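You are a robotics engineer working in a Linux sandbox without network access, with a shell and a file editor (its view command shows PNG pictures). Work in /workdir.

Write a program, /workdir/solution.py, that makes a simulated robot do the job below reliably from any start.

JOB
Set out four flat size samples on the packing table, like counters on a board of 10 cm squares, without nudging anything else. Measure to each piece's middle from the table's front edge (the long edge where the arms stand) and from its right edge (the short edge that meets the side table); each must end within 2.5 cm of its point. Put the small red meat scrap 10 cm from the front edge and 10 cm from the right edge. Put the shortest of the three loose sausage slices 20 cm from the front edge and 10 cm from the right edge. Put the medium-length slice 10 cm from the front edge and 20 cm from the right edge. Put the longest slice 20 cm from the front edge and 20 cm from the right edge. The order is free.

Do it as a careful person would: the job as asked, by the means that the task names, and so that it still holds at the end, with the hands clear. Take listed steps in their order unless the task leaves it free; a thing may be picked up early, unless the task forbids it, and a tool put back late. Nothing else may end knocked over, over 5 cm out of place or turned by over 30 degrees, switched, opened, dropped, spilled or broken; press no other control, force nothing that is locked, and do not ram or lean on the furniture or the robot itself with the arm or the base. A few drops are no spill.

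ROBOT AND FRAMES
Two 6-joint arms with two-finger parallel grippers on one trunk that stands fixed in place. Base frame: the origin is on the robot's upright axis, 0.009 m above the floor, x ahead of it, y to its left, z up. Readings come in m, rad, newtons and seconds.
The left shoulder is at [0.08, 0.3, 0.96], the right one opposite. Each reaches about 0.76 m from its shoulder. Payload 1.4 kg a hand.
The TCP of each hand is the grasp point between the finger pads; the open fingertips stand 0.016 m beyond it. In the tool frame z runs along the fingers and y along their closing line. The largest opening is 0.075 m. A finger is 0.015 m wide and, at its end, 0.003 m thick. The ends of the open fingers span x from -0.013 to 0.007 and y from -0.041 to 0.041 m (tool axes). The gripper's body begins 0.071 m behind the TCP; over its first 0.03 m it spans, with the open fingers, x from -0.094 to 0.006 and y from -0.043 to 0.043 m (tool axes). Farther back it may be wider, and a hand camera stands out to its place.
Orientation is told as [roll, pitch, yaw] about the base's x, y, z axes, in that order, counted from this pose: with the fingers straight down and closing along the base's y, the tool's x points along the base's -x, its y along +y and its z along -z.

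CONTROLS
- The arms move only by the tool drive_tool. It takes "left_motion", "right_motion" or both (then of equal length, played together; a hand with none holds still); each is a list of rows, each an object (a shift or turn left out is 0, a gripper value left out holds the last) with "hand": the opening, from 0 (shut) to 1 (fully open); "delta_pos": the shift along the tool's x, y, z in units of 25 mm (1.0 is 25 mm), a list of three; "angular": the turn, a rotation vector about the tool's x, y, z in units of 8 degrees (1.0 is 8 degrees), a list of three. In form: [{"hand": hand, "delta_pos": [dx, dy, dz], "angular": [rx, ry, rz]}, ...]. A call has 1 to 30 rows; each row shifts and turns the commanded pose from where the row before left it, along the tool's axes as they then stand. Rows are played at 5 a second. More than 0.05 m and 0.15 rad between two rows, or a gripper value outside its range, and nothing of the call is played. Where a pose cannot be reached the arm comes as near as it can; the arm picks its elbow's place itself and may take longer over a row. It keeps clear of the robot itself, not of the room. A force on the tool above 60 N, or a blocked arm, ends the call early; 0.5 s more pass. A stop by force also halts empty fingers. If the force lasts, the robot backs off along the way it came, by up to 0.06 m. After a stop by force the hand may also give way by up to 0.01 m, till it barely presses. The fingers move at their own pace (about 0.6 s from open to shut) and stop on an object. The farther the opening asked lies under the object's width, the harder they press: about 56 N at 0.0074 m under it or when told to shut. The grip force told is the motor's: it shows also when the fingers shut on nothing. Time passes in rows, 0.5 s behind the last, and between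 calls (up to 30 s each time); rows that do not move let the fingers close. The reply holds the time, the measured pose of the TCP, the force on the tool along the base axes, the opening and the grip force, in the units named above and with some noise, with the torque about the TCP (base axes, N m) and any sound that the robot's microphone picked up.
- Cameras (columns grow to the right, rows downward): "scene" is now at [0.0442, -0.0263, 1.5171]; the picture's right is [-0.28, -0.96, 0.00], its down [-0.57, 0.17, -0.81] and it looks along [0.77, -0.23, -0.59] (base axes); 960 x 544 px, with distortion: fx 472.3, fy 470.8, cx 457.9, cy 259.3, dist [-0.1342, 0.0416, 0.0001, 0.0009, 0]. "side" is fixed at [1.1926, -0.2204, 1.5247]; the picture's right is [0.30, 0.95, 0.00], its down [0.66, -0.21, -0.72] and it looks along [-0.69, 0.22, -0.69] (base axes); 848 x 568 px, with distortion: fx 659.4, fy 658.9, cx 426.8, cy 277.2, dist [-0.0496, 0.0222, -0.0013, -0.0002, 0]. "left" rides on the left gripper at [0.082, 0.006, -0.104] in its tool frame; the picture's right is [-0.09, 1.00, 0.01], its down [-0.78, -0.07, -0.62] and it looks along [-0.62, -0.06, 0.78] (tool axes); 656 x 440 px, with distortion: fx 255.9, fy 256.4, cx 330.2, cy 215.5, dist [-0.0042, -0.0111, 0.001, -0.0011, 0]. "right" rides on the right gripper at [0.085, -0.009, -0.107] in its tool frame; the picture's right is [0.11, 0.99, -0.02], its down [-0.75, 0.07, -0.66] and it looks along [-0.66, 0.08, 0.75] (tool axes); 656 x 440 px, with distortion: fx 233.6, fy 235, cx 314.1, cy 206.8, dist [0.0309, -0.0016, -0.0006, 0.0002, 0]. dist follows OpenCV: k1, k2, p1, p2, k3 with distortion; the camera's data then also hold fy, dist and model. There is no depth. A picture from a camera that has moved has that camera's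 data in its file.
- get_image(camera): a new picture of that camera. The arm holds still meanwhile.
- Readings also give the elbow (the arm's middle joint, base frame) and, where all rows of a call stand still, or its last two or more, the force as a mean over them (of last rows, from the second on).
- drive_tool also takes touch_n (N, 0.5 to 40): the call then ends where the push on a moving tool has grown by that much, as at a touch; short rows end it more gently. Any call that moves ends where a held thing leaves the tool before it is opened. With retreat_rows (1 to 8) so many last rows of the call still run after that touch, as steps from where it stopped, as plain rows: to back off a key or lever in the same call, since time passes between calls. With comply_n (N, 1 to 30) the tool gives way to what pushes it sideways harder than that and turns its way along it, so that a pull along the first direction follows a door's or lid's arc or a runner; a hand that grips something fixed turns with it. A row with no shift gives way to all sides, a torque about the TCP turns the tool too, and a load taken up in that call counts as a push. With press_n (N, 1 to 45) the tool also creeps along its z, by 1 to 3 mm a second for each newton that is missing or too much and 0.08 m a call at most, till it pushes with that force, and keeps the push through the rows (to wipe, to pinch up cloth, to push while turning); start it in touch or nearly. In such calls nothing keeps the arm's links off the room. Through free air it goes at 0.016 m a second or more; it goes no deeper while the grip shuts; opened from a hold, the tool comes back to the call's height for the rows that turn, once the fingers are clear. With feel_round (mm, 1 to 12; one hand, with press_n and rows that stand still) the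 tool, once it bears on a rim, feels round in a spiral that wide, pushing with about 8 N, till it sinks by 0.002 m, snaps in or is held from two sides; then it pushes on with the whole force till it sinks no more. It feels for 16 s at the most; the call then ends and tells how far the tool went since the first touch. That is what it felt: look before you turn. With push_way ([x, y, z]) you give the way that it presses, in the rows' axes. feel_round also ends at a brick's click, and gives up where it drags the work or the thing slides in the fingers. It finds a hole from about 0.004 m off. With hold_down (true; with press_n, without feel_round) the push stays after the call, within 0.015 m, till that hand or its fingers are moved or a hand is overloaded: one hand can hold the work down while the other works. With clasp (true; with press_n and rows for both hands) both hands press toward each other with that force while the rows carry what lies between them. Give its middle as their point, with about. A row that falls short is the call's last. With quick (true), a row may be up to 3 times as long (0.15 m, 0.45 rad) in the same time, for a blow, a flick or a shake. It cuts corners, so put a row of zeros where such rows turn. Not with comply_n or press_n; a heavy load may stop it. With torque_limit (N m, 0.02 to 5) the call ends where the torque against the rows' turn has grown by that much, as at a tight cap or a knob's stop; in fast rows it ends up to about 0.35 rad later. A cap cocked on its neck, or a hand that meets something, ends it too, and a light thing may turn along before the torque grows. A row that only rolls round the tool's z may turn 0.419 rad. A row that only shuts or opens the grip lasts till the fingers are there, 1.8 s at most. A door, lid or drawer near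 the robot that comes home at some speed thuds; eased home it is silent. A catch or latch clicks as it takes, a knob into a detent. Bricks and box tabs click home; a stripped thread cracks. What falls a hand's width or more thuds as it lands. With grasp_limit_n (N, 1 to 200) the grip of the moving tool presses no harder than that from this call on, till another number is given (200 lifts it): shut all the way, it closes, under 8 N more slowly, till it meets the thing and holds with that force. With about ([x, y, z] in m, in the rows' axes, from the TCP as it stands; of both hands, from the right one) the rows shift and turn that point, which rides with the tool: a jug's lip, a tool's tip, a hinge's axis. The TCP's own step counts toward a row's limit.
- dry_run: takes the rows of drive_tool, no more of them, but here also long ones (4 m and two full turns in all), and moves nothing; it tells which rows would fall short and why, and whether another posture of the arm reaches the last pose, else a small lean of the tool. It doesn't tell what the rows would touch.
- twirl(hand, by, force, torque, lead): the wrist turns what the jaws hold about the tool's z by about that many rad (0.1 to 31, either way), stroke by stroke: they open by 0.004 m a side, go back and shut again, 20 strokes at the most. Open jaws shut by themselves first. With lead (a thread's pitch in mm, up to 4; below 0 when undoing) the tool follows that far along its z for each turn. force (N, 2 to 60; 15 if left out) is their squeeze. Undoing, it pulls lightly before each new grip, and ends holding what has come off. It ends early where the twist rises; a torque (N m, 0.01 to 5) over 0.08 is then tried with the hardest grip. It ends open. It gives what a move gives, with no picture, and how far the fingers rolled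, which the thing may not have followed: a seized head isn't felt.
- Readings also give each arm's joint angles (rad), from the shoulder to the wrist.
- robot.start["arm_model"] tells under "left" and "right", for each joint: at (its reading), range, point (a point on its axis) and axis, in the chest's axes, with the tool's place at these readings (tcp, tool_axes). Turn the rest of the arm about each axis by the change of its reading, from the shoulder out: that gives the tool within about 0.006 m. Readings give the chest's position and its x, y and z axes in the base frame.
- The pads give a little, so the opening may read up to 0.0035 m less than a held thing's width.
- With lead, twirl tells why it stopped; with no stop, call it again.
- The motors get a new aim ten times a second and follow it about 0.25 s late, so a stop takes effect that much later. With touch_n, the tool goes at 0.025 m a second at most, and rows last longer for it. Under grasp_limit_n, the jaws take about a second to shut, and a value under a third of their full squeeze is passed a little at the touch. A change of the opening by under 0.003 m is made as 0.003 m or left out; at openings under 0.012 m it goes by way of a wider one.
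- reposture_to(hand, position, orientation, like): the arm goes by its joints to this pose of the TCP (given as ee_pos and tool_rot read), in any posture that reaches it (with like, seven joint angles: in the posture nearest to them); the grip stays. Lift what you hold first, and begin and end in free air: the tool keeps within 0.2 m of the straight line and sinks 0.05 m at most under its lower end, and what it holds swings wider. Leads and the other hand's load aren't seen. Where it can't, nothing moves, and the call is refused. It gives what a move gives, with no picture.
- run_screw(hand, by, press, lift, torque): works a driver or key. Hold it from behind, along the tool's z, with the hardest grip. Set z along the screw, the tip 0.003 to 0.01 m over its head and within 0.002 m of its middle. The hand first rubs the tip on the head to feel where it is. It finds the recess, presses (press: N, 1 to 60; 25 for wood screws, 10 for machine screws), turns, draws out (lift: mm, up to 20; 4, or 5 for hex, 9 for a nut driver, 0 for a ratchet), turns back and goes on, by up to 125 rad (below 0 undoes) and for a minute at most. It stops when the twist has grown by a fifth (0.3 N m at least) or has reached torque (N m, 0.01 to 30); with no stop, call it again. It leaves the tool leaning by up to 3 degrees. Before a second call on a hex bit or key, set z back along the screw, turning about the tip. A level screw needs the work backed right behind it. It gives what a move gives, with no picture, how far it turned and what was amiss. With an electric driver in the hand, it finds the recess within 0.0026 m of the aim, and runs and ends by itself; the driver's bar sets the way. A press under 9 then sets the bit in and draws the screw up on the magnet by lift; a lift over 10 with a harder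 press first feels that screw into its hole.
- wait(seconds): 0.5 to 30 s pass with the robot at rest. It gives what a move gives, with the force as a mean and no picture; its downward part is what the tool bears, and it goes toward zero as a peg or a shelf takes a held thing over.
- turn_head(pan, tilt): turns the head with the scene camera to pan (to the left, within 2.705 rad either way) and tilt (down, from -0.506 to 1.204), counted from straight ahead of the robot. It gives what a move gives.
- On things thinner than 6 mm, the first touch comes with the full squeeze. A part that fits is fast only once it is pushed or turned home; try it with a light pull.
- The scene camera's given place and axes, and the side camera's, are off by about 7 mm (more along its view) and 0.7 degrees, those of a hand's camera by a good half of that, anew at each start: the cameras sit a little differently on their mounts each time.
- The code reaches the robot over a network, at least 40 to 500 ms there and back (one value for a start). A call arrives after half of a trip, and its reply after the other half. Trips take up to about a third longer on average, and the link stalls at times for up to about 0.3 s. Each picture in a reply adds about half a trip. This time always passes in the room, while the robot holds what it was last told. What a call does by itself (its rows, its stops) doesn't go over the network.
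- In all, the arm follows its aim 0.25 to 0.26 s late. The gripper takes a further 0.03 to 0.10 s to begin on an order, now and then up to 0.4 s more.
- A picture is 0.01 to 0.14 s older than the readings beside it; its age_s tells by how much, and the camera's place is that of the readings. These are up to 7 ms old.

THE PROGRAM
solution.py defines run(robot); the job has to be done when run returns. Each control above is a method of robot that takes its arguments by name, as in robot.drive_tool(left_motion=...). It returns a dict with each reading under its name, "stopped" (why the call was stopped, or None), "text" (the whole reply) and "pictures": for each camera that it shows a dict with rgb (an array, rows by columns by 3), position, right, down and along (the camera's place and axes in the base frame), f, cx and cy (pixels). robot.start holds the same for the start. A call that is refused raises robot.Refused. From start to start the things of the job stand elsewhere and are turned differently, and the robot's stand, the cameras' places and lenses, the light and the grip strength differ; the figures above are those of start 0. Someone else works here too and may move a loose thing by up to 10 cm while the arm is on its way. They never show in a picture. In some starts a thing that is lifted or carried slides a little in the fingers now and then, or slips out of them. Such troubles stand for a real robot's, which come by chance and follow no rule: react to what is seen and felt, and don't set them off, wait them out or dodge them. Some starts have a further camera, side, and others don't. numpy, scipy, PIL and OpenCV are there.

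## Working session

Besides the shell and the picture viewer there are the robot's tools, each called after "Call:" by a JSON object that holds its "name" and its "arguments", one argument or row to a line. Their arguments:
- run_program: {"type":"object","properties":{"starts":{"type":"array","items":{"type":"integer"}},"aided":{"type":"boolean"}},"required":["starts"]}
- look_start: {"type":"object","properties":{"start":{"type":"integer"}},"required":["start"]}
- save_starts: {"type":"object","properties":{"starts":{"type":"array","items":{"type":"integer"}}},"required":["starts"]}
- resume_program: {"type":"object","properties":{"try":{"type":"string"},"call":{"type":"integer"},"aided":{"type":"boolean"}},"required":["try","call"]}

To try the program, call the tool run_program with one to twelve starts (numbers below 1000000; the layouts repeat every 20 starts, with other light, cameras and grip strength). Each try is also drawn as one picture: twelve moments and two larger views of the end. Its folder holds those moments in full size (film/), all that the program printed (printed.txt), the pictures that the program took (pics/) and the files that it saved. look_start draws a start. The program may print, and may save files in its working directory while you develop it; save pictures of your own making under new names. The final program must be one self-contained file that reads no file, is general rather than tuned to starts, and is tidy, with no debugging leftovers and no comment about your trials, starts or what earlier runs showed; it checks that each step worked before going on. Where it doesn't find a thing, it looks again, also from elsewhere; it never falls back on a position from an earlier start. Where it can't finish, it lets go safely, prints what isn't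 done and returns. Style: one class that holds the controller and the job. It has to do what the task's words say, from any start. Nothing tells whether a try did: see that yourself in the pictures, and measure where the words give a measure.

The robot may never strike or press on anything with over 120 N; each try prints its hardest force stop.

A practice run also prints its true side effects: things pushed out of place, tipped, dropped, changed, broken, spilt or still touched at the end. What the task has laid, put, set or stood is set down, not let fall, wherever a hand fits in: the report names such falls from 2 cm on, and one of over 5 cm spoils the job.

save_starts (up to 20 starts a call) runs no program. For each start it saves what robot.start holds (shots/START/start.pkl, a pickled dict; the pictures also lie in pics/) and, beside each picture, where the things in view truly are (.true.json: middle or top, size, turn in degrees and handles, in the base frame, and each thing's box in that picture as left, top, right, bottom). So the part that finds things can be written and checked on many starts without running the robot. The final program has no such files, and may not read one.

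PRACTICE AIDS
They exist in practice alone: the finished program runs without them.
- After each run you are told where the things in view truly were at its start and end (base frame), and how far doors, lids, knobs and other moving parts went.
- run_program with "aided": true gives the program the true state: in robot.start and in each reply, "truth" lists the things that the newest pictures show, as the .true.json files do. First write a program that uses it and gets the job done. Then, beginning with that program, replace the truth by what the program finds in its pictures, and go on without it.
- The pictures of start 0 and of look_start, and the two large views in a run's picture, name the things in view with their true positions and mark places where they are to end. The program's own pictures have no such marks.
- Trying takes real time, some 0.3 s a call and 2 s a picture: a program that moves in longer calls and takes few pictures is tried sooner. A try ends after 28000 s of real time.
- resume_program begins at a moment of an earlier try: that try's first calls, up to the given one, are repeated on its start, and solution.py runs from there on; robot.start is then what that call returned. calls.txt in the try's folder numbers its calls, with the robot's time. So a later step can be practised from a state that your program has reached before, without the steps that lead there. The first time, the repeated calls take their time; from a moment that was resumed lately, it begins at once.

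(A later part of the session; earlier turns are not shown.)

```bash
cd /workdir && ls && wc -l main.py dev_tail.py && sed -n 1,420p main.py
```

```text
an1.py
an2.py
an3.py
an4.py
an5.py
an6.py
an7.py
base.py
dbg.sh
dev_tail.py
ed.py
exp_tail.py
head.py
kin.py
m_scene0.png
m_scene12.png
m_scene16.png
m_scene4.png
m_scene8.png
main.py
main_v1.py
mont.py
pics
runs
shots
solution.py
start0
t1.py
t2.py
t3.py
t4.py
t5.py
t6.py
t7.py
t8.py
t9.py
tools_show.py
vis.py
z.png
z.py
 1001 main.py
   46 dev_tail.py
 1047 total
"""Sets out a meat scrap and three sausage slices on a 10 cm grid at the table's front right corner.

The head camera maps the table's corner, the pieces and whatever else lies there. A hand's camera
guides the fingertips round a piece; they feel for the table, pinch gently, carry the piece low
and set it down. After every move the head camera measures all four pieces again.

The table frame has its origin at that corner on the table's top: x runs away from the front
edge, y away from the right edge, z up. Lengths are in metres.
"""
from contextlib import suppress
from types import SimpleNamespace

import cv2
import numpy as np
from scipy import ndimage
from scipy.optimize import least_squares
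from scipy.spatial.transform import Rotation

SCRAP = "meat scrap"
SLICES = ("shortest slice", "medium slice", "longest slice")
GOALS = {SCRAP: (0.1, 0.1), SLICES[1]: (0.1, 0.2), SLICES[0]: (0.2, 0.1), SLICES[2]: (0.2, 0.2)}
AIMED_MISS = 0.009          # grows with each move of a piece; one that lies farther off is moved
ALLOWED_MISS = 0.018        # the job's 2.5 cm, less the error of measuring
MOST_MOVES = 24
FIRST_DOUBT = 0.015         # how far hand and head camera may disagree before they are matched
GRIP_FORCE = 6              # N; soft food dents from 7 N on
JAW_FORCE = 20              # N; slides the fingertips over the table
PINCH = 0.45                # the share of its width that the jaws leave a soft slice

BENCH_HEIGHT = 0.85         # a usual bench; serves the head camera, the fingers feel for the top
RIM_HEIGHT, RIM_WIDTH = 0.025, 0.006
PIECE_HEIGHT = 0.009
OUTLINE_HEIGHT = 0.002      # of a piece's near outline as a hand's camera sees it
MAP_STEP = 0.001
MAP_SPAN = np.arange(0, 0.56, MAP_STEP)
PLAN_STEP = 0.002
PLAN_SPAN = np.arange(-0.2, 0.6, PLAN_STEP)

HANDS = {"left": 1, "right": -1}
OPENING = 0.075
TIP = np.array([0.007, 0.0, 0.016])     # the fingertips' camera-side edge, in the tool frame
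FRICTION = np.array([4, 13, 0, 7, 4, 5, 5]) / 1000      # rad by which each joint trails its command
UP = np.array([0.0, 0.0, 1.0])
FINGERS_DOWN = np.diag([-1.0, 1.0, -1.0])


class Setback(Exception):
    """A step did not work; the hand withdraws and the table is looked at again."""


# ---------------------------------------------------------------- geometry

def turn(vector):
    return Rotation.from_rotvec(vector).as_matrix()


def turn_vector(matrix):
    return Rotation.from_matrix(matrix).as_rotvec()


def attitude(yaw, tilt):
    """Tool axes with a level closing line and the fingers tilted from straight down toward yaw."""
    return Rotation.from_euler("yz", np.stack([-tilt, yaw], -1)).as_matrix() @ FINGERS_DOWN


def level_way(angle):
    return np.stack([np.cos(angle), np.sin(angle), np.zeros_like(angle)], -1)


def extent(piece, angle):
    """How far an oval piece spans in the direction of angle."""
    off = angle - piece.heading
    return np.hypot(piece.length * np.cos(off), piece.width * np.sin(off))


def border(piece, at, heading):
    """Points round an oval piece laid at the given places and headings."""
    around = np.linspace(0, 2 * np.pi, 16, endpoint=False)[:, None]
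    heading = np.asarray(heading)[..., None]
    return (np.asarray(at)[..., None, :] + piece.length / 2 * np.cos(around) * level_way(heading)
            + piece.width / 2 * np.sin(around) * level_way(heading + np.pi / 2))


def hand_parts(opening):
    """Points on the two fingers and on the gripper's body, in the tool frame."""
    sections = [(0.016, -0.005, 0.003), (0.006, -0.014, 0.005), (-0.005, -0.025, 0.008),
                (-0.02, -0.04, 0.014), (-0.04, -0.06, 0.022), (-0.056, -0.098, 0.027)]
    parts = [[(x, side * (opening / 2 + y), z) for z, back, thick in sections
              for x in np.linspace(back, TIP[0], 4) for y in (0, thick)] for side in (-1, 1)]
    parts.append([(x, y, z) for x in (-0.098, -0.045, TIP[0]) for y in (-0.048, 0, 0.048)
                  for z in (-0.056, -0.1)] + [(-0.02, y, -0.15) for y in (-0.03, 0.03)])
    return [np.array(part) for part in parts]


def forward_kinematics(model, angles):
    """TCP, tool axes and Jacobian in the chest's frame, for rows of joint angles."""
    spin, shift = np.tile(np.eye(3), (len(angles), 1, 1)), np.zeros((len(angles), 3))
    points, axes = [], []
    for zero, point, axis, angle in zip(model["at"], model["point"], model["axis"], angles.T):
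        points.append(spin @ point + shift)
        axes.append(spin @ axis)
        spin = spin @ turn(np.outer(angle - zero, axis))
        shift = points[-1] - spin @ point
    tcp = spin @ model["tcp"] + shift
    points, axes = np.stack(points, 2), np.stack(axes, 2)
    jacobian = np.concatenate([np.cross(axes, tcp[:, :, None] - points, axis=1), axes], 1)
    return tcp, spin @ np.array(model["tool_axes"]).T, jacobian


def inverse_kinematics(model, tcps, tools, spare):
    """Joint angles that stay spare off the stops and off a straight elbow, and which poses they reach.

    Where a pose is out of reach the hand leans rather than falls short.
    """
    low, high = np.array(model["range"], float).T
    room = np.minimum(spare, (high - low) / 2)
    low, high = low + room, high - room
    low[3] = 0.3 + 3 * spare
    weights = np.array([1, 1, 2, 0.2, 0.2, 0.2])[:, None]
    angles = np.tile([0, 0.6, 0, 1.3, 0.9, np.pi / 2, 0], (len(tcps), 1))
    for _ in range(25):
        tcp, tool, jacobian = forward_kinematics(model, angles)
        miss = weights * np.c_[tcps - tcp, turn_vector(tools @ tool.transpose(0, 2, 1))][..., None]
        size = np.linalg.norm(miss, axis=1, keepdims=True)
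        reached = size.ravel() < 1e-4
        if reached.all():
            break
        effect = (weights * jacobian).transpose(0, 2, 1)
        for _ in range(2):
            damping = (0.03 * size + 1e-6) * np.eye(7)
            wanted = angles + np.linalg.solve(effect @ effect.transpose(0, 2, 1) + damping, effect @ miss)[..., 0]
            effect[((wanted < low) & (angles <= low)) | ((wanted > high) & (angles >= high))] = 0
        angles = wanted.clip(low, high)
    return angles, reached


def between(start, end, count):
    """count poses (places, axes) in even steps after the pose start, up to the pose end."""
    share = np.linspace(0, 1, count + 1)[1:, None]
    return start[0] + share * (end[0] - start[0]), start[1] @ turn(share * turn_vector(start[1].T @ end[1]))


def steps_needed(start, end, stride, swivel):
    return int(max(np.linalg.norm(end[0] - start[0]) / stride,
                   np.linalg.norm(turn_vector(start[1].T @ end[1])) / swivel)) + 1


def clearance(obstacles, points):
    """Distance from points to the nearest obstacle, each given as its height and distance map."""
    cell = np.rint((points[..., :2] - PLAN_SPAN[0]) / PLAN_STEP).astype(int).clip(0, len(PLAN_SPAN) - 1)
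    nearest = np.full(points.shape[:-1], np.inf)
    for height, distances in obstacles:
        beside, above = distances[cell[..., 0], cell[..., 1]], points[..., 2] - height
        apart = np.where((beside > 0) & (above > 0), np.hypot(beside, above), np.maximum(beside, above))
        nearest = np.minimum(nearest, apart)
    return nearest


def shortfall(value, wanted):
    """A cost that is 0 from wanted upward, 1 at zero, and grows fast below that."""
    return np.maximum(0, 1 - value / wanted) ** 2


# ---------------------------------------------------------------- pictures

def as_view(picture):
    """A picture with its lens and its camera's pose (axes as columns)."""
    lens = np.array([[picture["f"], 0, picture["cx"]],
                     [0, picture.get("fy", picture["f"]), picture["cy"]], [0, 0, 1.0]])
    return SimpleNamespace(
        rgb=np.ascontiguousarray(picture["rgb"]), lens=lens,
        dist=np.array(picture.get("dist", np.zeros(5)), float),
        place=np.array(picture["position"], float),
        axes=np.array([picture["right"], picture["down"], picture["along"]], float).T,
        hidden=np.zeros(picture["rgb"].shape[:2], np.uint8))


def reframe(view, origin, axes):
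    """Restates the camera's pose in the frame with this origin and these axes."""
    view.place, view.axes = axes.T @ (view.place - origin), axes.T @ view.axes


def rays(view, pixels):
    """Unit directions through the given pixels."""
    pixels = np.asarray(pixels, float).reshape(-1, 1, 2)
    flat = cv2.undistortPointsIter(pixels, view.lens, view.dist, None, None, (3, 30, 1e-7))
    way = np.c_[flat.reshape(-1, 2), np.ones(len(flat))] @ view.axes.T
    return way / np.linalg.norm(way, axis=1, keepdims=True)


def project(view, points):
    """Pixels of points; those far outside the field of view land off the picture."""
    local = (points - view.place) @ view.axes
    depth = np.maximum(local[..., 2], 1e-3)
    x, y = local[..., 0] / depth, local[..., 1] / depth
    k1, k2, p1, p2, k3 = view.dist
    r = np.minimum(x * x + y * y, 3.0)
    gain = 1 + r * (k1 + r * (k2 + r * k3))
    bent = np.stack([x * gain + 2 * p1 * x * y + p2 * (r + 2 * x * x),
                     y * gain + p1 * (r + 2 * y * y) + 2 * p2 * x * y], -1)
    return (bent * np.diag(view.lens)[:2] + view.lens[:2, 2]).clip(-9999, 9999)


def grid(origin, axes, rows, columns):
    return origin + rows[:, None, None] * axes[:, 0] + columns[None, :, None] * axes[:, 1]


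def sample(view, image, points):
    """The image's values at a grid of points, NaN where they are out of the picture."""
    pixels = project(view, points).astype(np.float32)
    return cv2.remap(image.astype(np.float32), pixels, None, cv2.INTER_LINEAR, borderValue=np.nan)


def line_planes(view):
    """For each straight line in the picture: the normal of its plane of sight, and its length."""
    grey = cv2.GaussianBlur(cv2.cvtColor(view.rgb, cv2.COLOR_RGB2GRAY), (0, 0), 0.8)
    found = cv2.createLineSegmentDetector().detect(cv2.createCLAHE(3, (4, 4)).apply(grey))[0]
    ends = np.zeros((0, 2, 2)) if found is None else found.reshape(-1, 2, 2)
    length = np.linalg.norm(ends[:, 0] - ends[:, 1], axis=1)
    column, row = ends.mean(1).astype(int).clip(0, np.array(grey.shape[::-1]) - 1).T
    keep = (length > 25) & (cv2.dilate(view.hidden, np.ones((15, 15)))[row, column] == 0)
    if not keep.any():
        return np.zeros((0, 3)), np.zeros(0)
    normal = np.cross(rays(view, ends[keep, 0]), rays(view, ends[keep, 1]))
    return normal / np.linalg.norm(normal, axis=1, keepdims=True), length[keep]


def square_up(normals, weights, room_axes, spans):
    """The turn (within spans, in degrees) that lays most lines along the room's axes, or None.

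    room_axes holds these axes for each line, as columns in the frame of its normal.
    """
    if len(weights) < 12:
        return None
    pairs = np.einsum("nik,nj->ijkn", room_axes, normals).reshape(9, -1)

    def misses(turns):
        return np.abs(turns.reshape(-1, 9) @ pairs).reshape(-1, 3, len(weights)).min(1)

    ranges = [np.radians(np.arange(-span, span + 0.1)) for span in spans]
    tries = np.stack(np.meshgrid(*ranges), -1).reshape(-1, 3)
    start = tries[(np.exp(-0.5 * (misses(turn(tries)) / 0.015) ** 2) @ weights).argmax()]
    best = least_squares(lambda v: np.sqrt(weights * np.log1p((misses(turn(v))[0] / 0.006) ** 2)), start + 1e-4)
    return turn(best.x) if (misses(turn(best.x)) < 0.012).sum() >= 12 else None


def level(view):
    """Sets the camera's roll and pitch right by the room's lines."""
    normals, lengths = line_planes(view)
    fix = square_up(normals, lengths, np.tile(np.eye(3), (len(lengths), 1, 1)), (2, 2, 20))
    if fix is not None and fix[2, 2] > np.cos(np.radians(3)):
        view.axes = turn(np.cross(fix[2], UP)) @ view.axes


def trace_step(strip, offsets, along):
    """Slope and offset of the sharpest rise across a strip's rows, traced along its columns."""
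    rise = np.nan_to_num(np.gradient(cv2.blur(strip, (9, 1)), axis=0))
    at, strength = offsets[rise.argmax(0)], rise.max(0)
    good = strength >= 0.3 * np.percentile(strength, 75)
    return least_squares(lambda line: np.polyval(line, along[good]) - at[good],
                         [0, np.median(at[good])], loss="cauchy", f_scale=0.001).x


def find_corner(view, height):
    """Origin and axes of the table frame, or None if an edge isn't seen.

    The front edge is the farthest long step from dark to bright ahead of the robot; the right
    edge is the left bank of the dark gap between the tables. Steel stands out best in blue.
    """
    light = np.log(view.rgb[..., 2].astype(np.float32) + 10)
    origin = (height + RIM_HEIGHT) * UP
    ahead, across = np.arange(0.18, 0.62, 0.002), np.arange(-0.8, 0.8, 0.008)
    yaws = np.radians(np.arange(-20, 20.1, 0.4))
    strips = np.array([sample(view, light, grid(origin, turn(yaw * UP), ahead, across)) for yaw in yaws])
    steps = np.nan_to_num(strips[:, 4:] - strips[:, :-4]).clip(-0.4, 0.4).mean(2)
    if steps.max() < 0.06:
        return None
    farthest = np.nonzero(steps.max(0) > 0.6 * steps.max())[0][-1]
    steps[:, :max(farthest - 6, 0)] = 0
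    best_yaw, best_row = np.unravel_index(steps.argmax(), steps.shape)
    axes = turn(yaws[best_yaw] * UP)
    origin = origin + ahead[best_row + 2] * axes[:, 0]

    deep, across = np.arange(0.02, 0.6, 0.004), np.arange(-0.8, 0.6, 0.002)
    gaps = []
    for skew in np.arange(-0.03, 0.031, 0.005):
        strip = sample(view, light, grid(origin, axes @ [[1, 0], [skew, 1], [0, 0]], deep, across))
        for width in range(7, 15):
            bed = cv2.filter2D(strip, -1, np.ones((1, width)) / width, anchor=(0, 0))[:, 2:-width - 1]
            banks = np.minimum(strip[:, :-width - 3], strip[:, width + 3:])
            depth = np.nan_to_num(banks - bed).clip(-0.3, 0.6).mean(0)
            gaps.append((depth.max(), skew, across[depth.argmax() + width + 2]))
    depth, skew, side = max(gaps)
    if depth < 0.15:
        return None
    origin = origin + side * axes[:, 1]

    near, along = np.arange(-0.012, 0.0121, 0.0005), np.arange(0.02, 0.5, 0.002)
    front = trace_step(sample(view, light, grid(origin, axes, near, along)), near, along)
    sideways = axes @ [[0, 1], [1, skew], [0, 0]]
    right = trace_step(sample(view, light, grid(origin, sideways, near, along)), near, along)
    corner = origin + axes @ [front[1] + RIM_WIDTH / 2, right[1] + RIM_WIDTH / 2, -RIM_HEIGHT]
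    return corner, axes @ turn((right[0] + skew - front[0]) / 2 * UP)


def as_oval(mask, origin=(0, 0)):
    """The oval that matches a map's marked cells, and how well it does."""
    cells = origin + np.argwhere(mask) * MAP_STEP
    spread, ways = np.linalg.eigh(np.cov(cells.T))
    width, length = 4 * np.sqrt(np.maximum(spread, 1e-8))
    local = (cells - cells.mean(0)) @ ways
    radius = np.maximum(2 * np.linalg.norm(local / [width, length], axis=1), 1)
    return SimpleNamespace(
        at=np.r_[cells.mean(0), 0], length=length, width=width, heading=np.arctan2(ways[1, 1], ways[0, 1]),
        oval=(radius == 1).mean(), bulge=(np.linalg.norm(local, axis=1) * (1 - 1 / radius)).max(), cells=cells)


def split_touching(mask):
    """The mask cut apart at its notches, if it bulges as ovals do only where they touch."""
    if as_oval(mask).bulge < 0.003:
        return [mask]
    contour = max(cv2.findContours(mask.astype(np.uint8), cv2.RETR_EXTERNAL, cv2.CHAIN_APPROX_NONE)[0], key=len)
    hull = np.sort(cv2.convexHull(contour, returnPoints=False), axis=0)
    try:
        notches = cv2.convexityDefects(contour, hull)
    except cv2.error:
        notches = None
    if notches is None or len(notches) < 2:
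        return [mask]
    shallow, deep = notches[np.argsort(notches[:, 0, 3])[-2:], 0]
    if deep[3] / 256 * MAP_STEP < 0.003:
        return [mask]
    start, end = contour[deep[2], 0], contour[shallow[2], 0]
    if shallow[3] / 256 * MAP_STEP < 0.0015:
        points = contour[:, 0]
        way_round = np.abs(np.arange(len(points)) - deep[2])
        way_round = np.minimum(way_round, len(points) - way_round)
        end = points[(way_round / (np.linalg.norm(points - start, axis=1) + 1)).argmax()]
    cut = cv2.line(mask.astype(np.uint8), tuple(map(int, start)), tuple(map(int, end)), 0, 1)
    labels, count = ndimage.label(cut)
    parts = [labels == label for label in range(1, count + 1) if (labels == label).sum() >= 25]
    return [bit for part in parts for bit in split_touching(part)] if len(parts) > 1 else [mask]


def red_patches(view, height):
    """The red patches that lie on a level plane of the table frame, each described as an oval."""
    points = grid(height * UP, np.eye(3), MAP_SPAN, MAP_SPAN)
    rgb = cv2.GaussianBlur(view.rgb.astype(np.float32), (0, 0), 0.6) + 8
    red = sample(view, np.log(rgb[..., 0] / rgb[..., 1]), points)
    unseen = ~(sample(view, view.hidden, points) < 0.5)
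    if unseen.all():
        return []
    red = np.nan_to_num(red - np.median(red[~unseen]))
    unseen = ndimage.binary_dilation(unseen, iterations=2)
    labels, _ = ndimage.label(red > 0.2)
    patches = []
    for label, box in enumerate(ndimage.find_objects(labels), 1):
        own = labels[box] == label
        peak = np.percentile(red[box][own], 90)
        if own.sum() < 25 or peak < 0.28:
            continue
        body = ndimage.binary_fill_holes(own & (red[box] > min(0.55 * peak, 0.33)))
        parts = split_touching(body) if body.sum() >= 20 else []
        for part in parts:
            patch = as_oval(part, MAP_SPAN[[box[0].start, box[1].start]])
            patch.redness = np.percentile(red[box][part], 90)
            patch.cut = unseen[box][part]
            patch.whole, patch.alone = not patch.cut.any(), len(parts) == 1
            patches.append(patch)
    return patches


def match_outline(piece, patch, eye):
    """A point of the piece and where the patch shows it from the eye; None if their shapes differ.

    From low down the top of a slice mirrors the room, so only its near outline counts.
    """
    toward = np.arctan2(*(eye - patch.at)[1::-1])
    if piece.firm:
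        return (piece.at, patch.at) if abs(extent(patch, toward + np.pi / 2) - piece.length) < 0.012 else None
    angles = toward + np.radians(np.arange(-90, 91, 15))
    ways = level_way(angles)[:, :2]
    outermost = (patch.cells @ ways.T).argmax(0)
    reach = (patch.cells[outermost] * ways).sum(1) - extent(piece, angles) / 2
    plain = ~patch.cut[outermost]
    if plain.sum() < 8:
        return None
    middle = np.linalg.lstsq(ways[plain], reach[plain], rcond=None)[0]
    if np.std((ways @ middle - reach)[plain]) > 0.001 + 0.025 * piece.length:
        return None
    edge = extent(piece, toward) / 2 * level_way(toward)
    return piece.at + edge, np.r_[middle, 0] + edge


def oval_mask(pieces, span, margin=0.0):
    """Which cells of a square map the pieces cover."""
    x, y = np.meshgrid(span, span, indexing="ij")
    mask = np.zeros(x.shape, bool)
    for piece in pieces:
        dx, dy = x - piece.at[0], y - piece.at[1]
        along = (dx * np.cos(piece.heading) + dy * np.sin(piece.heading)) / (piece.length / 2 + margin)
        across = (dy * np.cos(piece.heading) - dx * np.sin(piece.heading)) / (piece.width / 2 + margin)
        mask |= along ** 2 + across ** 2 <= 1
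    return mask


def find_clutter(view, pieces):
    """The cells of the planning map under things other than the pieces, found by their outlines."""
    light = cv2.GaussianBlur(np.log(view.rgb.mean(2, dtype=np.float32) + 10), (0, 0), 1.0)
    edges = np.nan_to_num(sample(view, np.hypot(*np.gradient(light)), grid(0 * UP, np.eye(3), PLAN_SPAN, PLAN_SPAN)))
    inner = np.outer(PLAN_SPAN > 0.035, PLAN_SPAN > 0.035)
    marks = (edges > max(0.028, 4 * np.median(edges[inner]))) & inner & ~oval_mask(pieces, PLAN_SPAN, 0.01)
    labels, _ = ndimage.label(ndimage.binary_closing(marks, iterations=2), np.ones((3, 3)))
    clutter = np.zeros(marks.shape, np.uint8)
    for label in np.nonzero(np.bincount(labels.ravel())[1:] > 150)[0] + 1:
        cv2.fillConvexPoly(clutter, cv2.convexHull(np.argwhere(labels == label)[:, ::-1].astype(np.int32)), 1)
    return clutter > 0


def find_fingertip(view, light, side):
```

```bash
cd /workdir && cat dev_tail.py ed.py dbg.sh mont.py; ls runs; ls runs/012*; nproc; free -g
```

```text
SIDE = True
import functools, traceback
np.set_printoptions(precision=1, suppress=True, linewidth=200)
_log = open('debug.txt', 'w')
def _p(*a): print(*a, file=_log, flush=True)
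_n = [0]
def _wrap(name, after):
    f = getattr(SampleLayout, name)
    @functools.wraps(f)
    def g(self, *a, **k):
        try:
            r = f(self, *a, **k)
        except Exception as e:
            _p('  !!', name, repr(e)); raise
        _p('%5.1f #%d' % (self.reading['t'], _n[0]), name, *after(self, r, *a, **k))
        return r
    setattr(SampleLayout, name, g)
def _tip(s, h): 
    t, R = s.tip_pose(h)
    return 'tip', t * 1000, 'lag', s.arms[h].lag * 1000, 'w %.1f f %.1f' % (s.reading[h + '_width'] * 1000, s.reading[h + '_finger_force']), 'tilt %.0f roll %.1f' % (np.degrees(np.arccos(-R[2, 2])), np.degrees(R[2, 1]))
_wrap('survey', lambda s, r: ['corner', s.corner * 1000] + ['\n     %s %s %.0fx%.0f h%.0f oval %.2f red %.2f' % (n, p.at[:2] * 1000, p.length * 1000, p.width * 1000, np.degrees(p.heading), p.oval, p.redness) for n, p in s.pieces.items()])
_wrap('plan_grip', lambda s, r, *a: [None] if r is None else [r.hand, 'cost %.1f yaw %.0f tilt %.0f open %.0f' % (r.cost, np.degrees(r.yaw), np.degrees(r.tilt), r.opening * 1000), 'tip', r.tip * 1000, 'to', a[1][:2] * 1000])
_wrap('plan_release', lambda s, r, *a: [r.tip * 1000, 'yaw %.0f' % np.degrees(r.yaw)])
_wrap('carrying_height', lambda s, r, *a: [round(r * 1000)])
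_wrap('sight', lambda s, r, h, *a, **k: ['shift', s.arms[h].shift * 1000, 'twist', np.degrees(turn_vector(s.arms[h].twist)), 'n', len(s.arms[h].sightings), 'res %.1f' % np.abs(s.arms[h].resid).max(), 'cam', len(s.arms[h].camera_offsets), *_tip(s, h)[:2]])
_wrap('check_hold', lambda s, r, h, p: [s.reading[h + '_width'], s.reading[h + '_finger_force']] if p.firm else [s.arms[h].held[0] * 1000, '%.0fx%.0f near %.0f head %.0f' % (s.arms[h].held[1].length * 1000, s.arms[h].held[1].width * 1000, s.arms[h].held[2] * 1000, (np.degrees(r) + 90) % 180 - 90), SIDE and 'side' in s.robot.start['pictures'] and s.robot.get_image(camera='side') and ''])
_wrap('touch_down', lambda s, r, h, *a: ['shift', s.arms[h].shift * 1000, *_tip(s, h)])
for _m in ('glide', 'jaws'):
    _wrap(_m, lambda s, r, h, *a, **k: _tip(s, h))
class _R:
    def __init__(s, r): s._r = r; s.start = r.start; s.Refused = r.Refused
    def __getattr__(s, n):
        f = getattr(s._r, n)
        def g(*a, **k):
            _n[0] += 1
            r = f(*a, **k)
            if n == 'drive_tool':
                h = 'left' if 'left_motion' in k else 'right'
                print(_n[0], len(k[h + '_motion']), r['t'], r[h + '_ee_pos'], r[h + '_tool_rot'], r[h + '_ft_force'], r[h + '_width'], r[h + '_finger_force'], [l for l in r['text'].split('\n') if not l.startswith(('left_', 'right_', 't:', 'chest', 'head', 'right joints', 'left joints'))], file=_calls, flush=True)
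            return r
        return g
_calls = open('drive.txt', 'w')
def run(robot):
    SampleLayout(_R(robot)).run()
class Ed:
    def __init__(s,p='/workdir/main.py'): s.p=p; s.s=open(p).read()
    def rep(s,a,b,cnt=1):
        assert s.s.count(a)>=1, a
        s.s=s.s.replace(a,b,cnt)
    def cut(s,a,b,new):
        i=s.s.index(a); j=s.s.index(b,i) if b else len(s.s); s.s=s.s[:i]+new+s.s[j:]
    def save(s):
        open(s.p,'w').write(s.s); compile(s.s,s.p,'exec')
        open('/workdir/solution.py','w').write(open('/workdir/main.py').read()+open('/workdir/dev_tail.py').read())
#!/bin/bash
# condensed debug
grep -v -e ' glide ' -e '^     ' -e carrying $1/debug.txt | cut -c1-150
import sys, cv2, numpy as np
d=sys.argv[1]; names=sys.argv[3:]; cols=int(sys.argv[2])
import glob
ims=[]
for n in names:
    f=glob.glob(f'{d}/pics/{int(n):03d}_*.png')[0] if n.isdigit() else f'{d}/{n}'
    im=cv2.imread(f); 
    im=cv2.resize(im,(656,int(im.shape[0]*656/im.shape[1])))
    c=np.zeros((440,656,3),np.uint8); c[:min(440,im.shape[0])]=im[:440]
    cv2.putText(c,n,(5,25),0,0.8,(0,255,255),2); ims.append(c)
while len(ims)%cols: ims.append(np.zeros_like(ims[0]))
cv2.imwrite('/tmp/m.png',np.vstack([np.hstack(ims[i:i+cols]) for i in range(0,len(ims),cols)]))
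002_start0
003_start0
003_start12
003_start14
003_start3
005_start0
006_start7
007_start0
008_start0
009_start0
009_start3
010_start0
011_start0
012_start0
calls.txt
debug.txt
drive.txt
film.png
printed.txt
solution.py
2
               total        used        free      shared  buff/cache   available
Mem:               3           0           3           0           0           3
Swap:              0           0           0
```

```bash
cd /workdir && sed -n 420,730p main.py
```

```text
def find_fingertip(view, light, side):
    """Where the dark finger at this y ends, as seen on the plane of its flat face; or None."""
    zs, ys = np.arange(-0.015, 0.05, 0.00025), np.arange(-0.02, 0.02, 0.00025)
    origin = np.array([TIP[0], side, 0])
    patch = sample(view, light, grid(origin, np.eye(3)[:, [2, 1]], zs, ys))
    for contrast in (0.7, 0.55, 0.4, 0.28):
        labels, _ = ndimage.label(patch < np.nanpercentile(patch[:20], 10) + contrast)
        rows, columns = np.nonzero(labels == np.bincount(labels[:20].ravel())[1:].argmax() + 1)
        end, neck = rows > rows.max() - 10, rows > rows.max() - 45
        if 50 < rows.max() < len(zs) - 10 and np.ptp(ys[columns[end]]) < 0.006 and np.ptp(ys[columns[neck]]) < 0.013:
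            return origin + [0, ys[columns[end]].mean(), zs[rows.max()]]
    return None


def find_camera_offset(view, opening):
    """How far a hand's camera sits off its given place (tool frame), by the fingertips; or None."""
    light = np.log(view.rgb.mean(2, dtype=np.float32) + 10)
    span = opening + 0.003
    tips = [find_fingertip(view, light, side * span / 2) for side in (-1, 1)]
    if any(tip is None for tip in tips):
        return None
    apart = tips[1] - tips[0]
    if abs(apart[2]) > 0.003 or abs(span / apart[1] - 1) > 0.2:
        return None
    return TIP - view.place - span / apart[1] * (np.mean(tips, 0) - view.place)


# ---------------------------------------------------------------- the job

class SampleLayout:
    """Controller for both arms and the job itself."""

    def __init__(self, robot):
        self.robot = robot
        self.reading = robot.start
        self.chest = np.array(robot.start["chest position"])
        self.arms = {}
        for hand in HANDS:
            camera = as_view(robot.start["pictures"][hand])
            reframe(camera, *self.read_pose(hand))
            offset = find_camera_offset(camera, robot.start[f"{hand}_width"])
            self.arms[hand] = SimpleNamespace(
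                model=robot.start["arm_model"][hand],
                command=self.read_pose(hand),   # the pose last sent to the arm
                shift=np.zeros(3),              # true place less read place, table frame
                doubt=FIRST_DOUBT,              # how far the shift may be off
                twist=np.eye(3),                # true tool axes in the read ones
                attitude=None,                  # the true tool axes last asked for
                housing=camera.place - 0.014 * camera.axes[:, 2],
                camera_offsets=[] if offset is None else [offset],
                lines=[], sightings=[], low=False, pinching=False)
        self.corner, self.axes = np.zeros(3), np.eye(3)
        self.head = None
        self.pieces = {}
        self.sizes = {}
        self.clutter = None

    # ------------------------------------------------------------ the whole job

    def run(self):
        tries = dict.fromkeys(GOALS, 0)
        try:
            for hand in HANDS:
                self.park(hand)
            self.survey()
            while sum(tries.values()) < MOST_MOVES and (move := self.next_move(tries)):
                name, spot, grip = move
                tries[name] += 1
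                try:
                    self.pick(self.pieces[name], spot, grip)
                    self.place(self.pieces[name], spot, grip)
                except (Setback, self.robot.Refused) as setback:
                    print(f"Setback with the {name}: {setback}.")
                self.withdraw(grip.hand)
                self.survey()
        except (Setback, self.robot.Refused) as setback:
            print(f"Stopped: {setback}.")
        self.report()

    def miss(self, name):
        return np.linalg.norm(self.pieces[name].at[:2] - GOALS[name])

    def report(self):
        for name in GOALS:
            if name not in self.pieces:
                print(f"Not done: the {name} was not found.")
            elif self.miss(name) > ALLOWED_MISS:
                print(f"Not done: the {name} lies {100 * self.miss(name):.1f} cm from its point.")
            else:
                print(f"The {name} lies {100 * self.miss(name):.1f} cm from its point.")

    def next_move(self, tries):
        """The piece to move next, where to and with which grip; None if there is nothing to do."""
        due = [name for name in GOALS if name in self.pieces
               and self.miss(name) > min(AIMED_MISS + 0.003 * tries[name], ALLOWED_MISS)]

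        def blocked(name):
            others = [self.pieces[other] for other in due if other != name]
            goal, size = np.r_[GOALS[name], 0], self.pieces[name].length
            return any(np.linalg.norm(border(other, other.at, other.heading) - goal, axis=1).min() < 0.3 * size + 0.01
                       or np.linalg.norm(other.at - goal) < 0.03 for other in others)

        for name in sorted(due, key=lambda name: (blocked(name), tries[name] // 3)):
            piece = self.pieces[name]
            spots = [] if blocked(name) else [np.r_[GOALS[name], 0]]
            for spot in spots + self.waiting_spots(piece):
                grip = self.plan_grip(piece, spot, HANDS)
                if grip is not None:
                    return name, spot, grip
        return None

    # ------------------------------------------------------------ picking and placing

    def pick(self, piece, spot, grip):
        """Brings the fingertips down round the piece and pinches it."""
        hand = grip.hand
        arm = self.arms[hand]
        arm.sightings = []
        self.reach_out(hand, self.lookout(piece, grip, 0.075), grip.tool, max(grip.opening, 0.05))
        self.sight(hand, piece)
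        better = self.plan_grip(piece, spot, [hand])
        if better is None:
            raise Setback("it is out of reach")
        vars(grip).update(vars(better))
        arm.low = True
        self.glide(hand, self.lookout(piece, grip, 0.04), grip.tool, grip.opening)
        self.sight(hand, piece)
        for _ in range(4):
            self.settle(hand, grip.tip + 0.02 * UP, grip.tool)
            self.touch_down(hand, grip.tip, grip.tool)
            self.sight(hand, piece, touching=True)
            off = (self.tip_pose(hand)[0] - grip.tip) @ turn(grip.yaw * UP)
            if abs(off[0]) < 0.002 + 0.13 * piece.length and abs(off[1]) < grip.margin - 0.002:
                break
            self.rise(hand, 0.018)
        else:
            raise Setback("the fingers did not come down round it")
        grip.offset = np.array([-off[0], 0, 0])
        self.pinch(hand, piece)

    def pinch(self, hand, piece):
        """Shuts the jaws on a firm piece up to a gentle force, on a soft one part of the way."""
        self.arms[hand].pinching = True
        if not piece.firm:
            self.jaws(hand, PINCH * piece.width, JAW_FORCE)
            return
        span = extent(piece, self.hand_yaw(hand) + np.pi / 2)
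        self.jaws(hand, span + 0.008, JAW_FORCE)
        for depth in (0.003, 0.001, -0.001):
            self.jaws(hand, 0, GRIP_FORCE)
            if self.reading[f"{hand}_width"] < span + 0.003:
                return
            tip = self.tip_pose(hand)[0]
            self.glide(hand, np.r_[tip[:2], -depth], self.arms[hand].attitude, free=False)

    def place(self, piece, spot, grip):
        """Carries the held piece low to its spot, sets it on the table and lets go."""
        hand = grip.hand
        heading = self.check_hold(hand, piece)
        release = self.plan_release(piece, spot, grip, grip.offset, heading)
        height = self.carrying_height(piece, grip, release, grip.offset, heading)
        self.rise(hand, height)
        self.check_hold(hand, piece)
        self.glide(hand, release.tip + height * UP, release.tool, stride=0.012)
        self.check_hold(hand, piece)
        self.settle(hand, release.tip + 0.014 * UP, release.tool)
        self.touch_down(hand, release.tip, release.tool)
        self.check_hold(hand, piece)
        self.let_go(hand)

    def let_go(self, hand):
        width = self.reading[f"{hand}_width"]
        for opening in (width + 0.008, width / PINCH + 0.012):
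            self.jaws(hand, min(opening, OPENING), JAW_FORCE)
        self.arms[hand].pinching = False

    def withdraw(self, hand):
        """Sets down whatever the hand may still hold, lifts it straight off the table and parks it."""
        arm = self.arms[hand]
        if arm.pinching:
            with suppress(Setback):
                self.touch_down(hand, self.tip_pose(hand)[0] * [1, 1, 0], arm.attitude)
            self.let_go(hand)
        if arm.low:
            self.rise(hand, 0.03)
            self.rise(hand, 0.075, stride=0.025)
            arm.low = False
        self.park(hand)

    # ------------------------------------------------------------ planning

    def obstacles(self, moved):
        """Height and distance map of everything that the hand has to keep off."""
        def layer(height, mask):
            outside, inside = (cv2.distanceTransform(part.astype(np.uint8), cv2.DIST_L2, 5) for part in (~mask, mask))
            return height, (outside - inside).clip(-500, 500) * PLAN_STEP

        x, y = np.meshgrid(PLAN_SPAN, PLAN_SPAN, indexing="ij")
        others = oval_mask([piece for piece in self.pieces.values() if piece is not moved], PLAN_SPAN)
        depth = ndimage.distance_transform_edt(self.clutter) * PLAN_STEP
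        rim = (x > -0.008) & ((x < RIM_WIDTH) | (y < RIM_WIDTH))
        return [layer(PIECE_HEIGHT, others), layer(RIM_HEIGHT, rim), layer(0.018, self.clutter),
                layer(0.045, depth > 0.04), layer(0.1, (y < -0.04) & (x > 0))]

    def hand_clearance(self, hand, obstacles, tips, tools, openings):
        """For each pose, how far the fingers and body, and how far the camera, stay from obstacles."""
        shut, spread = (np.vstack(hand_parts(opening)) for opening in (0.0, 1.0))
        points = shut - TIP + np.reshape(openings, (-1, 1, 1)) * (spread - shut)
        points = tips[:, None] + points @ tools.transpose(0, 2, 1)
        housing = tips + tools @ (self.arms[hand].housing - TIP)
        return (clearance(obstacles, points).min(1),
                np.minimum(clearance(obstacles, housing), housing[:, 2]) - 0.018)

    def crowding(self, hand, obstacles, tips, tools, openings):
        """A cost for poses that bring the hand near obstacles; infinite where it would hit one."""
        fingers, camera = self.hand_clearance(hand, obstacles, tips, tools, openings)
        cost = 6 * shortfall(fingers, 0.016) + 6 * shortfall(camera, 0.02)
        return np.where((fingers > -0.003) & (camera > 0), cost, np.inf)

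    def reachable(self, hand, tips, tools, spare=0.08):
        tcps, tools = self.as_read(hand, tips, tools)
        return inverse_kinematics(self.arms[hand].model, tcps - self.chest, tools, spare)[1]

    def plan_grip(self, piece, spot, hands):
        """The best way to pinch the piece such that the same hand and tilt can lay it on the spot."""
        obstacles = self.obstacles(piece)
        yaws, tilts = np.radians(np.arange(-130, 131, 5.0)), np.radians(np.arange(6, 49, 3.0))
        yaw, tilt = (part.ravel() for part in np.meshgrid(yaws, tilts))
        tools = attitude(yaw, tilt)
        behind = 0.006 * (1 - tilt / np.radians(50))[:, None] * level_way(yaw)
        askew = np.abs((yaw - piece.heading + np.pi / 2) % np.pi - np.pi / 2)
        span = extent(piece, yaw + np.pi / 2)
        best = None
        for hand in hands:
            usable = self.reachable(hand, piece.at - behind + 0.022 * UP, tools)
            if not usable.any():
                continue
            landing = np.where(self.reachable(hand, spot - behind + 0.022 * UP, tools),
                               self.crowding(hand, obstacles, spot - behind, tools, piece.width + 0.016), np.inf)
            landing = np.repeat(landing.reshape(len(tilts), -1).min(1), len(yaws))
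            for margin in (0.013, 0.009, 0.006):
                opening = np.minimum(span + 2 * margin, OPENING)
                cost = (self.crowding(hand, obstacles, piece.at - behind, tools, opening) + landing
                        + 4 * shortfall((opening - span) / 2, 0.013) + 2.5 * np.sin(askew) ** 2
                        + (tilt / np.radians(42)) ** 4 + 0.1 * yaw ** 2)
                cost[~usable | (opening < span + 0.008)] = np.inf
                i = cost.argmin()
                if cost[i] < (np.inf if best is None else best.cost):
                    best = SimpleNamespace(cost=cost[i], hand=hand, yaw=yaw[i], tilt=tilt[i], tool=tools[i],
                                           tip=piece.at - behind[i], opening=opening[i],
                                           margin=(opening[i] - span[i]) / 2)
        return best

    def lookout(self, piece, grip, height):
        """A place at this height from which the hand sees all of the piece, as far as there is room."""
        places = grip.tip + height * (UP - np.array([0.8, 0.4, 0])[:, None] * level_way(grip.yaw))
        room = self.hand_clearance(grip.hand, self.obstacles(piece), places, np.tile(grip.tool, (3, 1, 1)), OPENING)
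        return places[np.minimum(np.min(room, 0), 0.015).argmax()]

    def plan_release(self, piece, spot, grip, offset, heading):
        """The hand's pose that lays the held piece on the spot, turned to leave room all round."""
        hand = grip.hand
        obstacles = self.obstacles(piece)
        now = self.hand_yaw(hand)
        yaw = now + np.radians(np.arange(-120, 121, 4.0))
        tools = attitude(yaw, np.full_like(yaw, grip.tilt))
        tips = spot - turn(yaw[:, None] * UP) @ offset
        outline = border(piece, spot, yaw + heading)
        cost = (self.crowding(hand, obstacles, tips, tools, self.reading[f"{hand}_width"] + 0.016)
                + 6 * shortfall(clearance(obstacles, outline).min(1), 0.025) + 0.5 * (yaw - now) ** 2)
        for name, other in self.pieces.items():
            if other is not piece and self.miss(name) > ALLOWED_MISS:
                apart = np.linalg.norm(outline - np.r_[GOALS[name], 0], axis=2).min(1)
                cost += 3 * shortfall(apart - other.length / 2, 0.025)
        cost[~self.reachable(hand, tips + 0.018 * UP, tools, spare=0.06)] = np.inf
        i = cost.argmin()
        if not np.isfinite(cost[i]):
            raise Setback("the hand cannot lay it there")
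        return SimpleNamespace(tip=tips[i], tool=tools[i], yaw=yaw[i])

    def carrying_height(self, piece, grip, release, offset, heading):
        """The lowest height at which the hand and the piece clear everything on their way."""
        obstacles = self.obstacles(piece)
        share = np.linspace(0, 1, 25)
        start = self.tip_pose(grip.hand)[0] * [1, 1, 0]
        yaw = self.hand_yaw(grip.hand) + share * (release.yaw - self.hand_yaw(grip.hand))
        tools = attitude(yaw, np.full_like(yaw, grip.tilt))
        for height in np.arange(0.016, 0.045, 0.004):
            tips = start + share[:, None] * (release.tip - start) + height * UP
            outline = border(piece, tips + turn(yaw[:, None] * UP) @ offset, yaw + heading)
            room = self.hand_clearance(grip.hand, obstacles, tips, tools, self.reading[f"{grip.hand}_width"])
            if min(np.min(room), clearance(obstacles, outline).min()) > 0.011:
                break
        return height

    def waiting_spots(self, piece):
        """Free places for a piece that cannot go to its point in one move."""
        x, y = np.meshgrid(np.arange(0.06, 0.25, 0.02), np.arange(0.05, 0.3, 0.02))
        spots = np.c_[x.ravel(), y.ravel(), np.zeros(x.size)]
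        cost = 6 * shortfall(clearance(self.obstacles(piece), spots), piece.length / 2 + 0.02)
        for name, other in self.pieces.items():
            if other is not piece:
                apart = np.linalg.norm(spots[:, :2] - GOALS[name], axis=1)
                cost += 3 * shortfall(apart, (piece.length + other.length) / 2)
        cost[np.linalg.norm(spots - piece.at, axis=1) < 0.04] = np.inf
        return list(spots[np.argsort(cost)[:3]])

    # ------------------------------------------------------------ seeing with the head

    def head_view(self, pan, tilt):
        if self.head is None or np.abs(np.subtract(self.head, (pan, tilt))).max() > 0.05:
```

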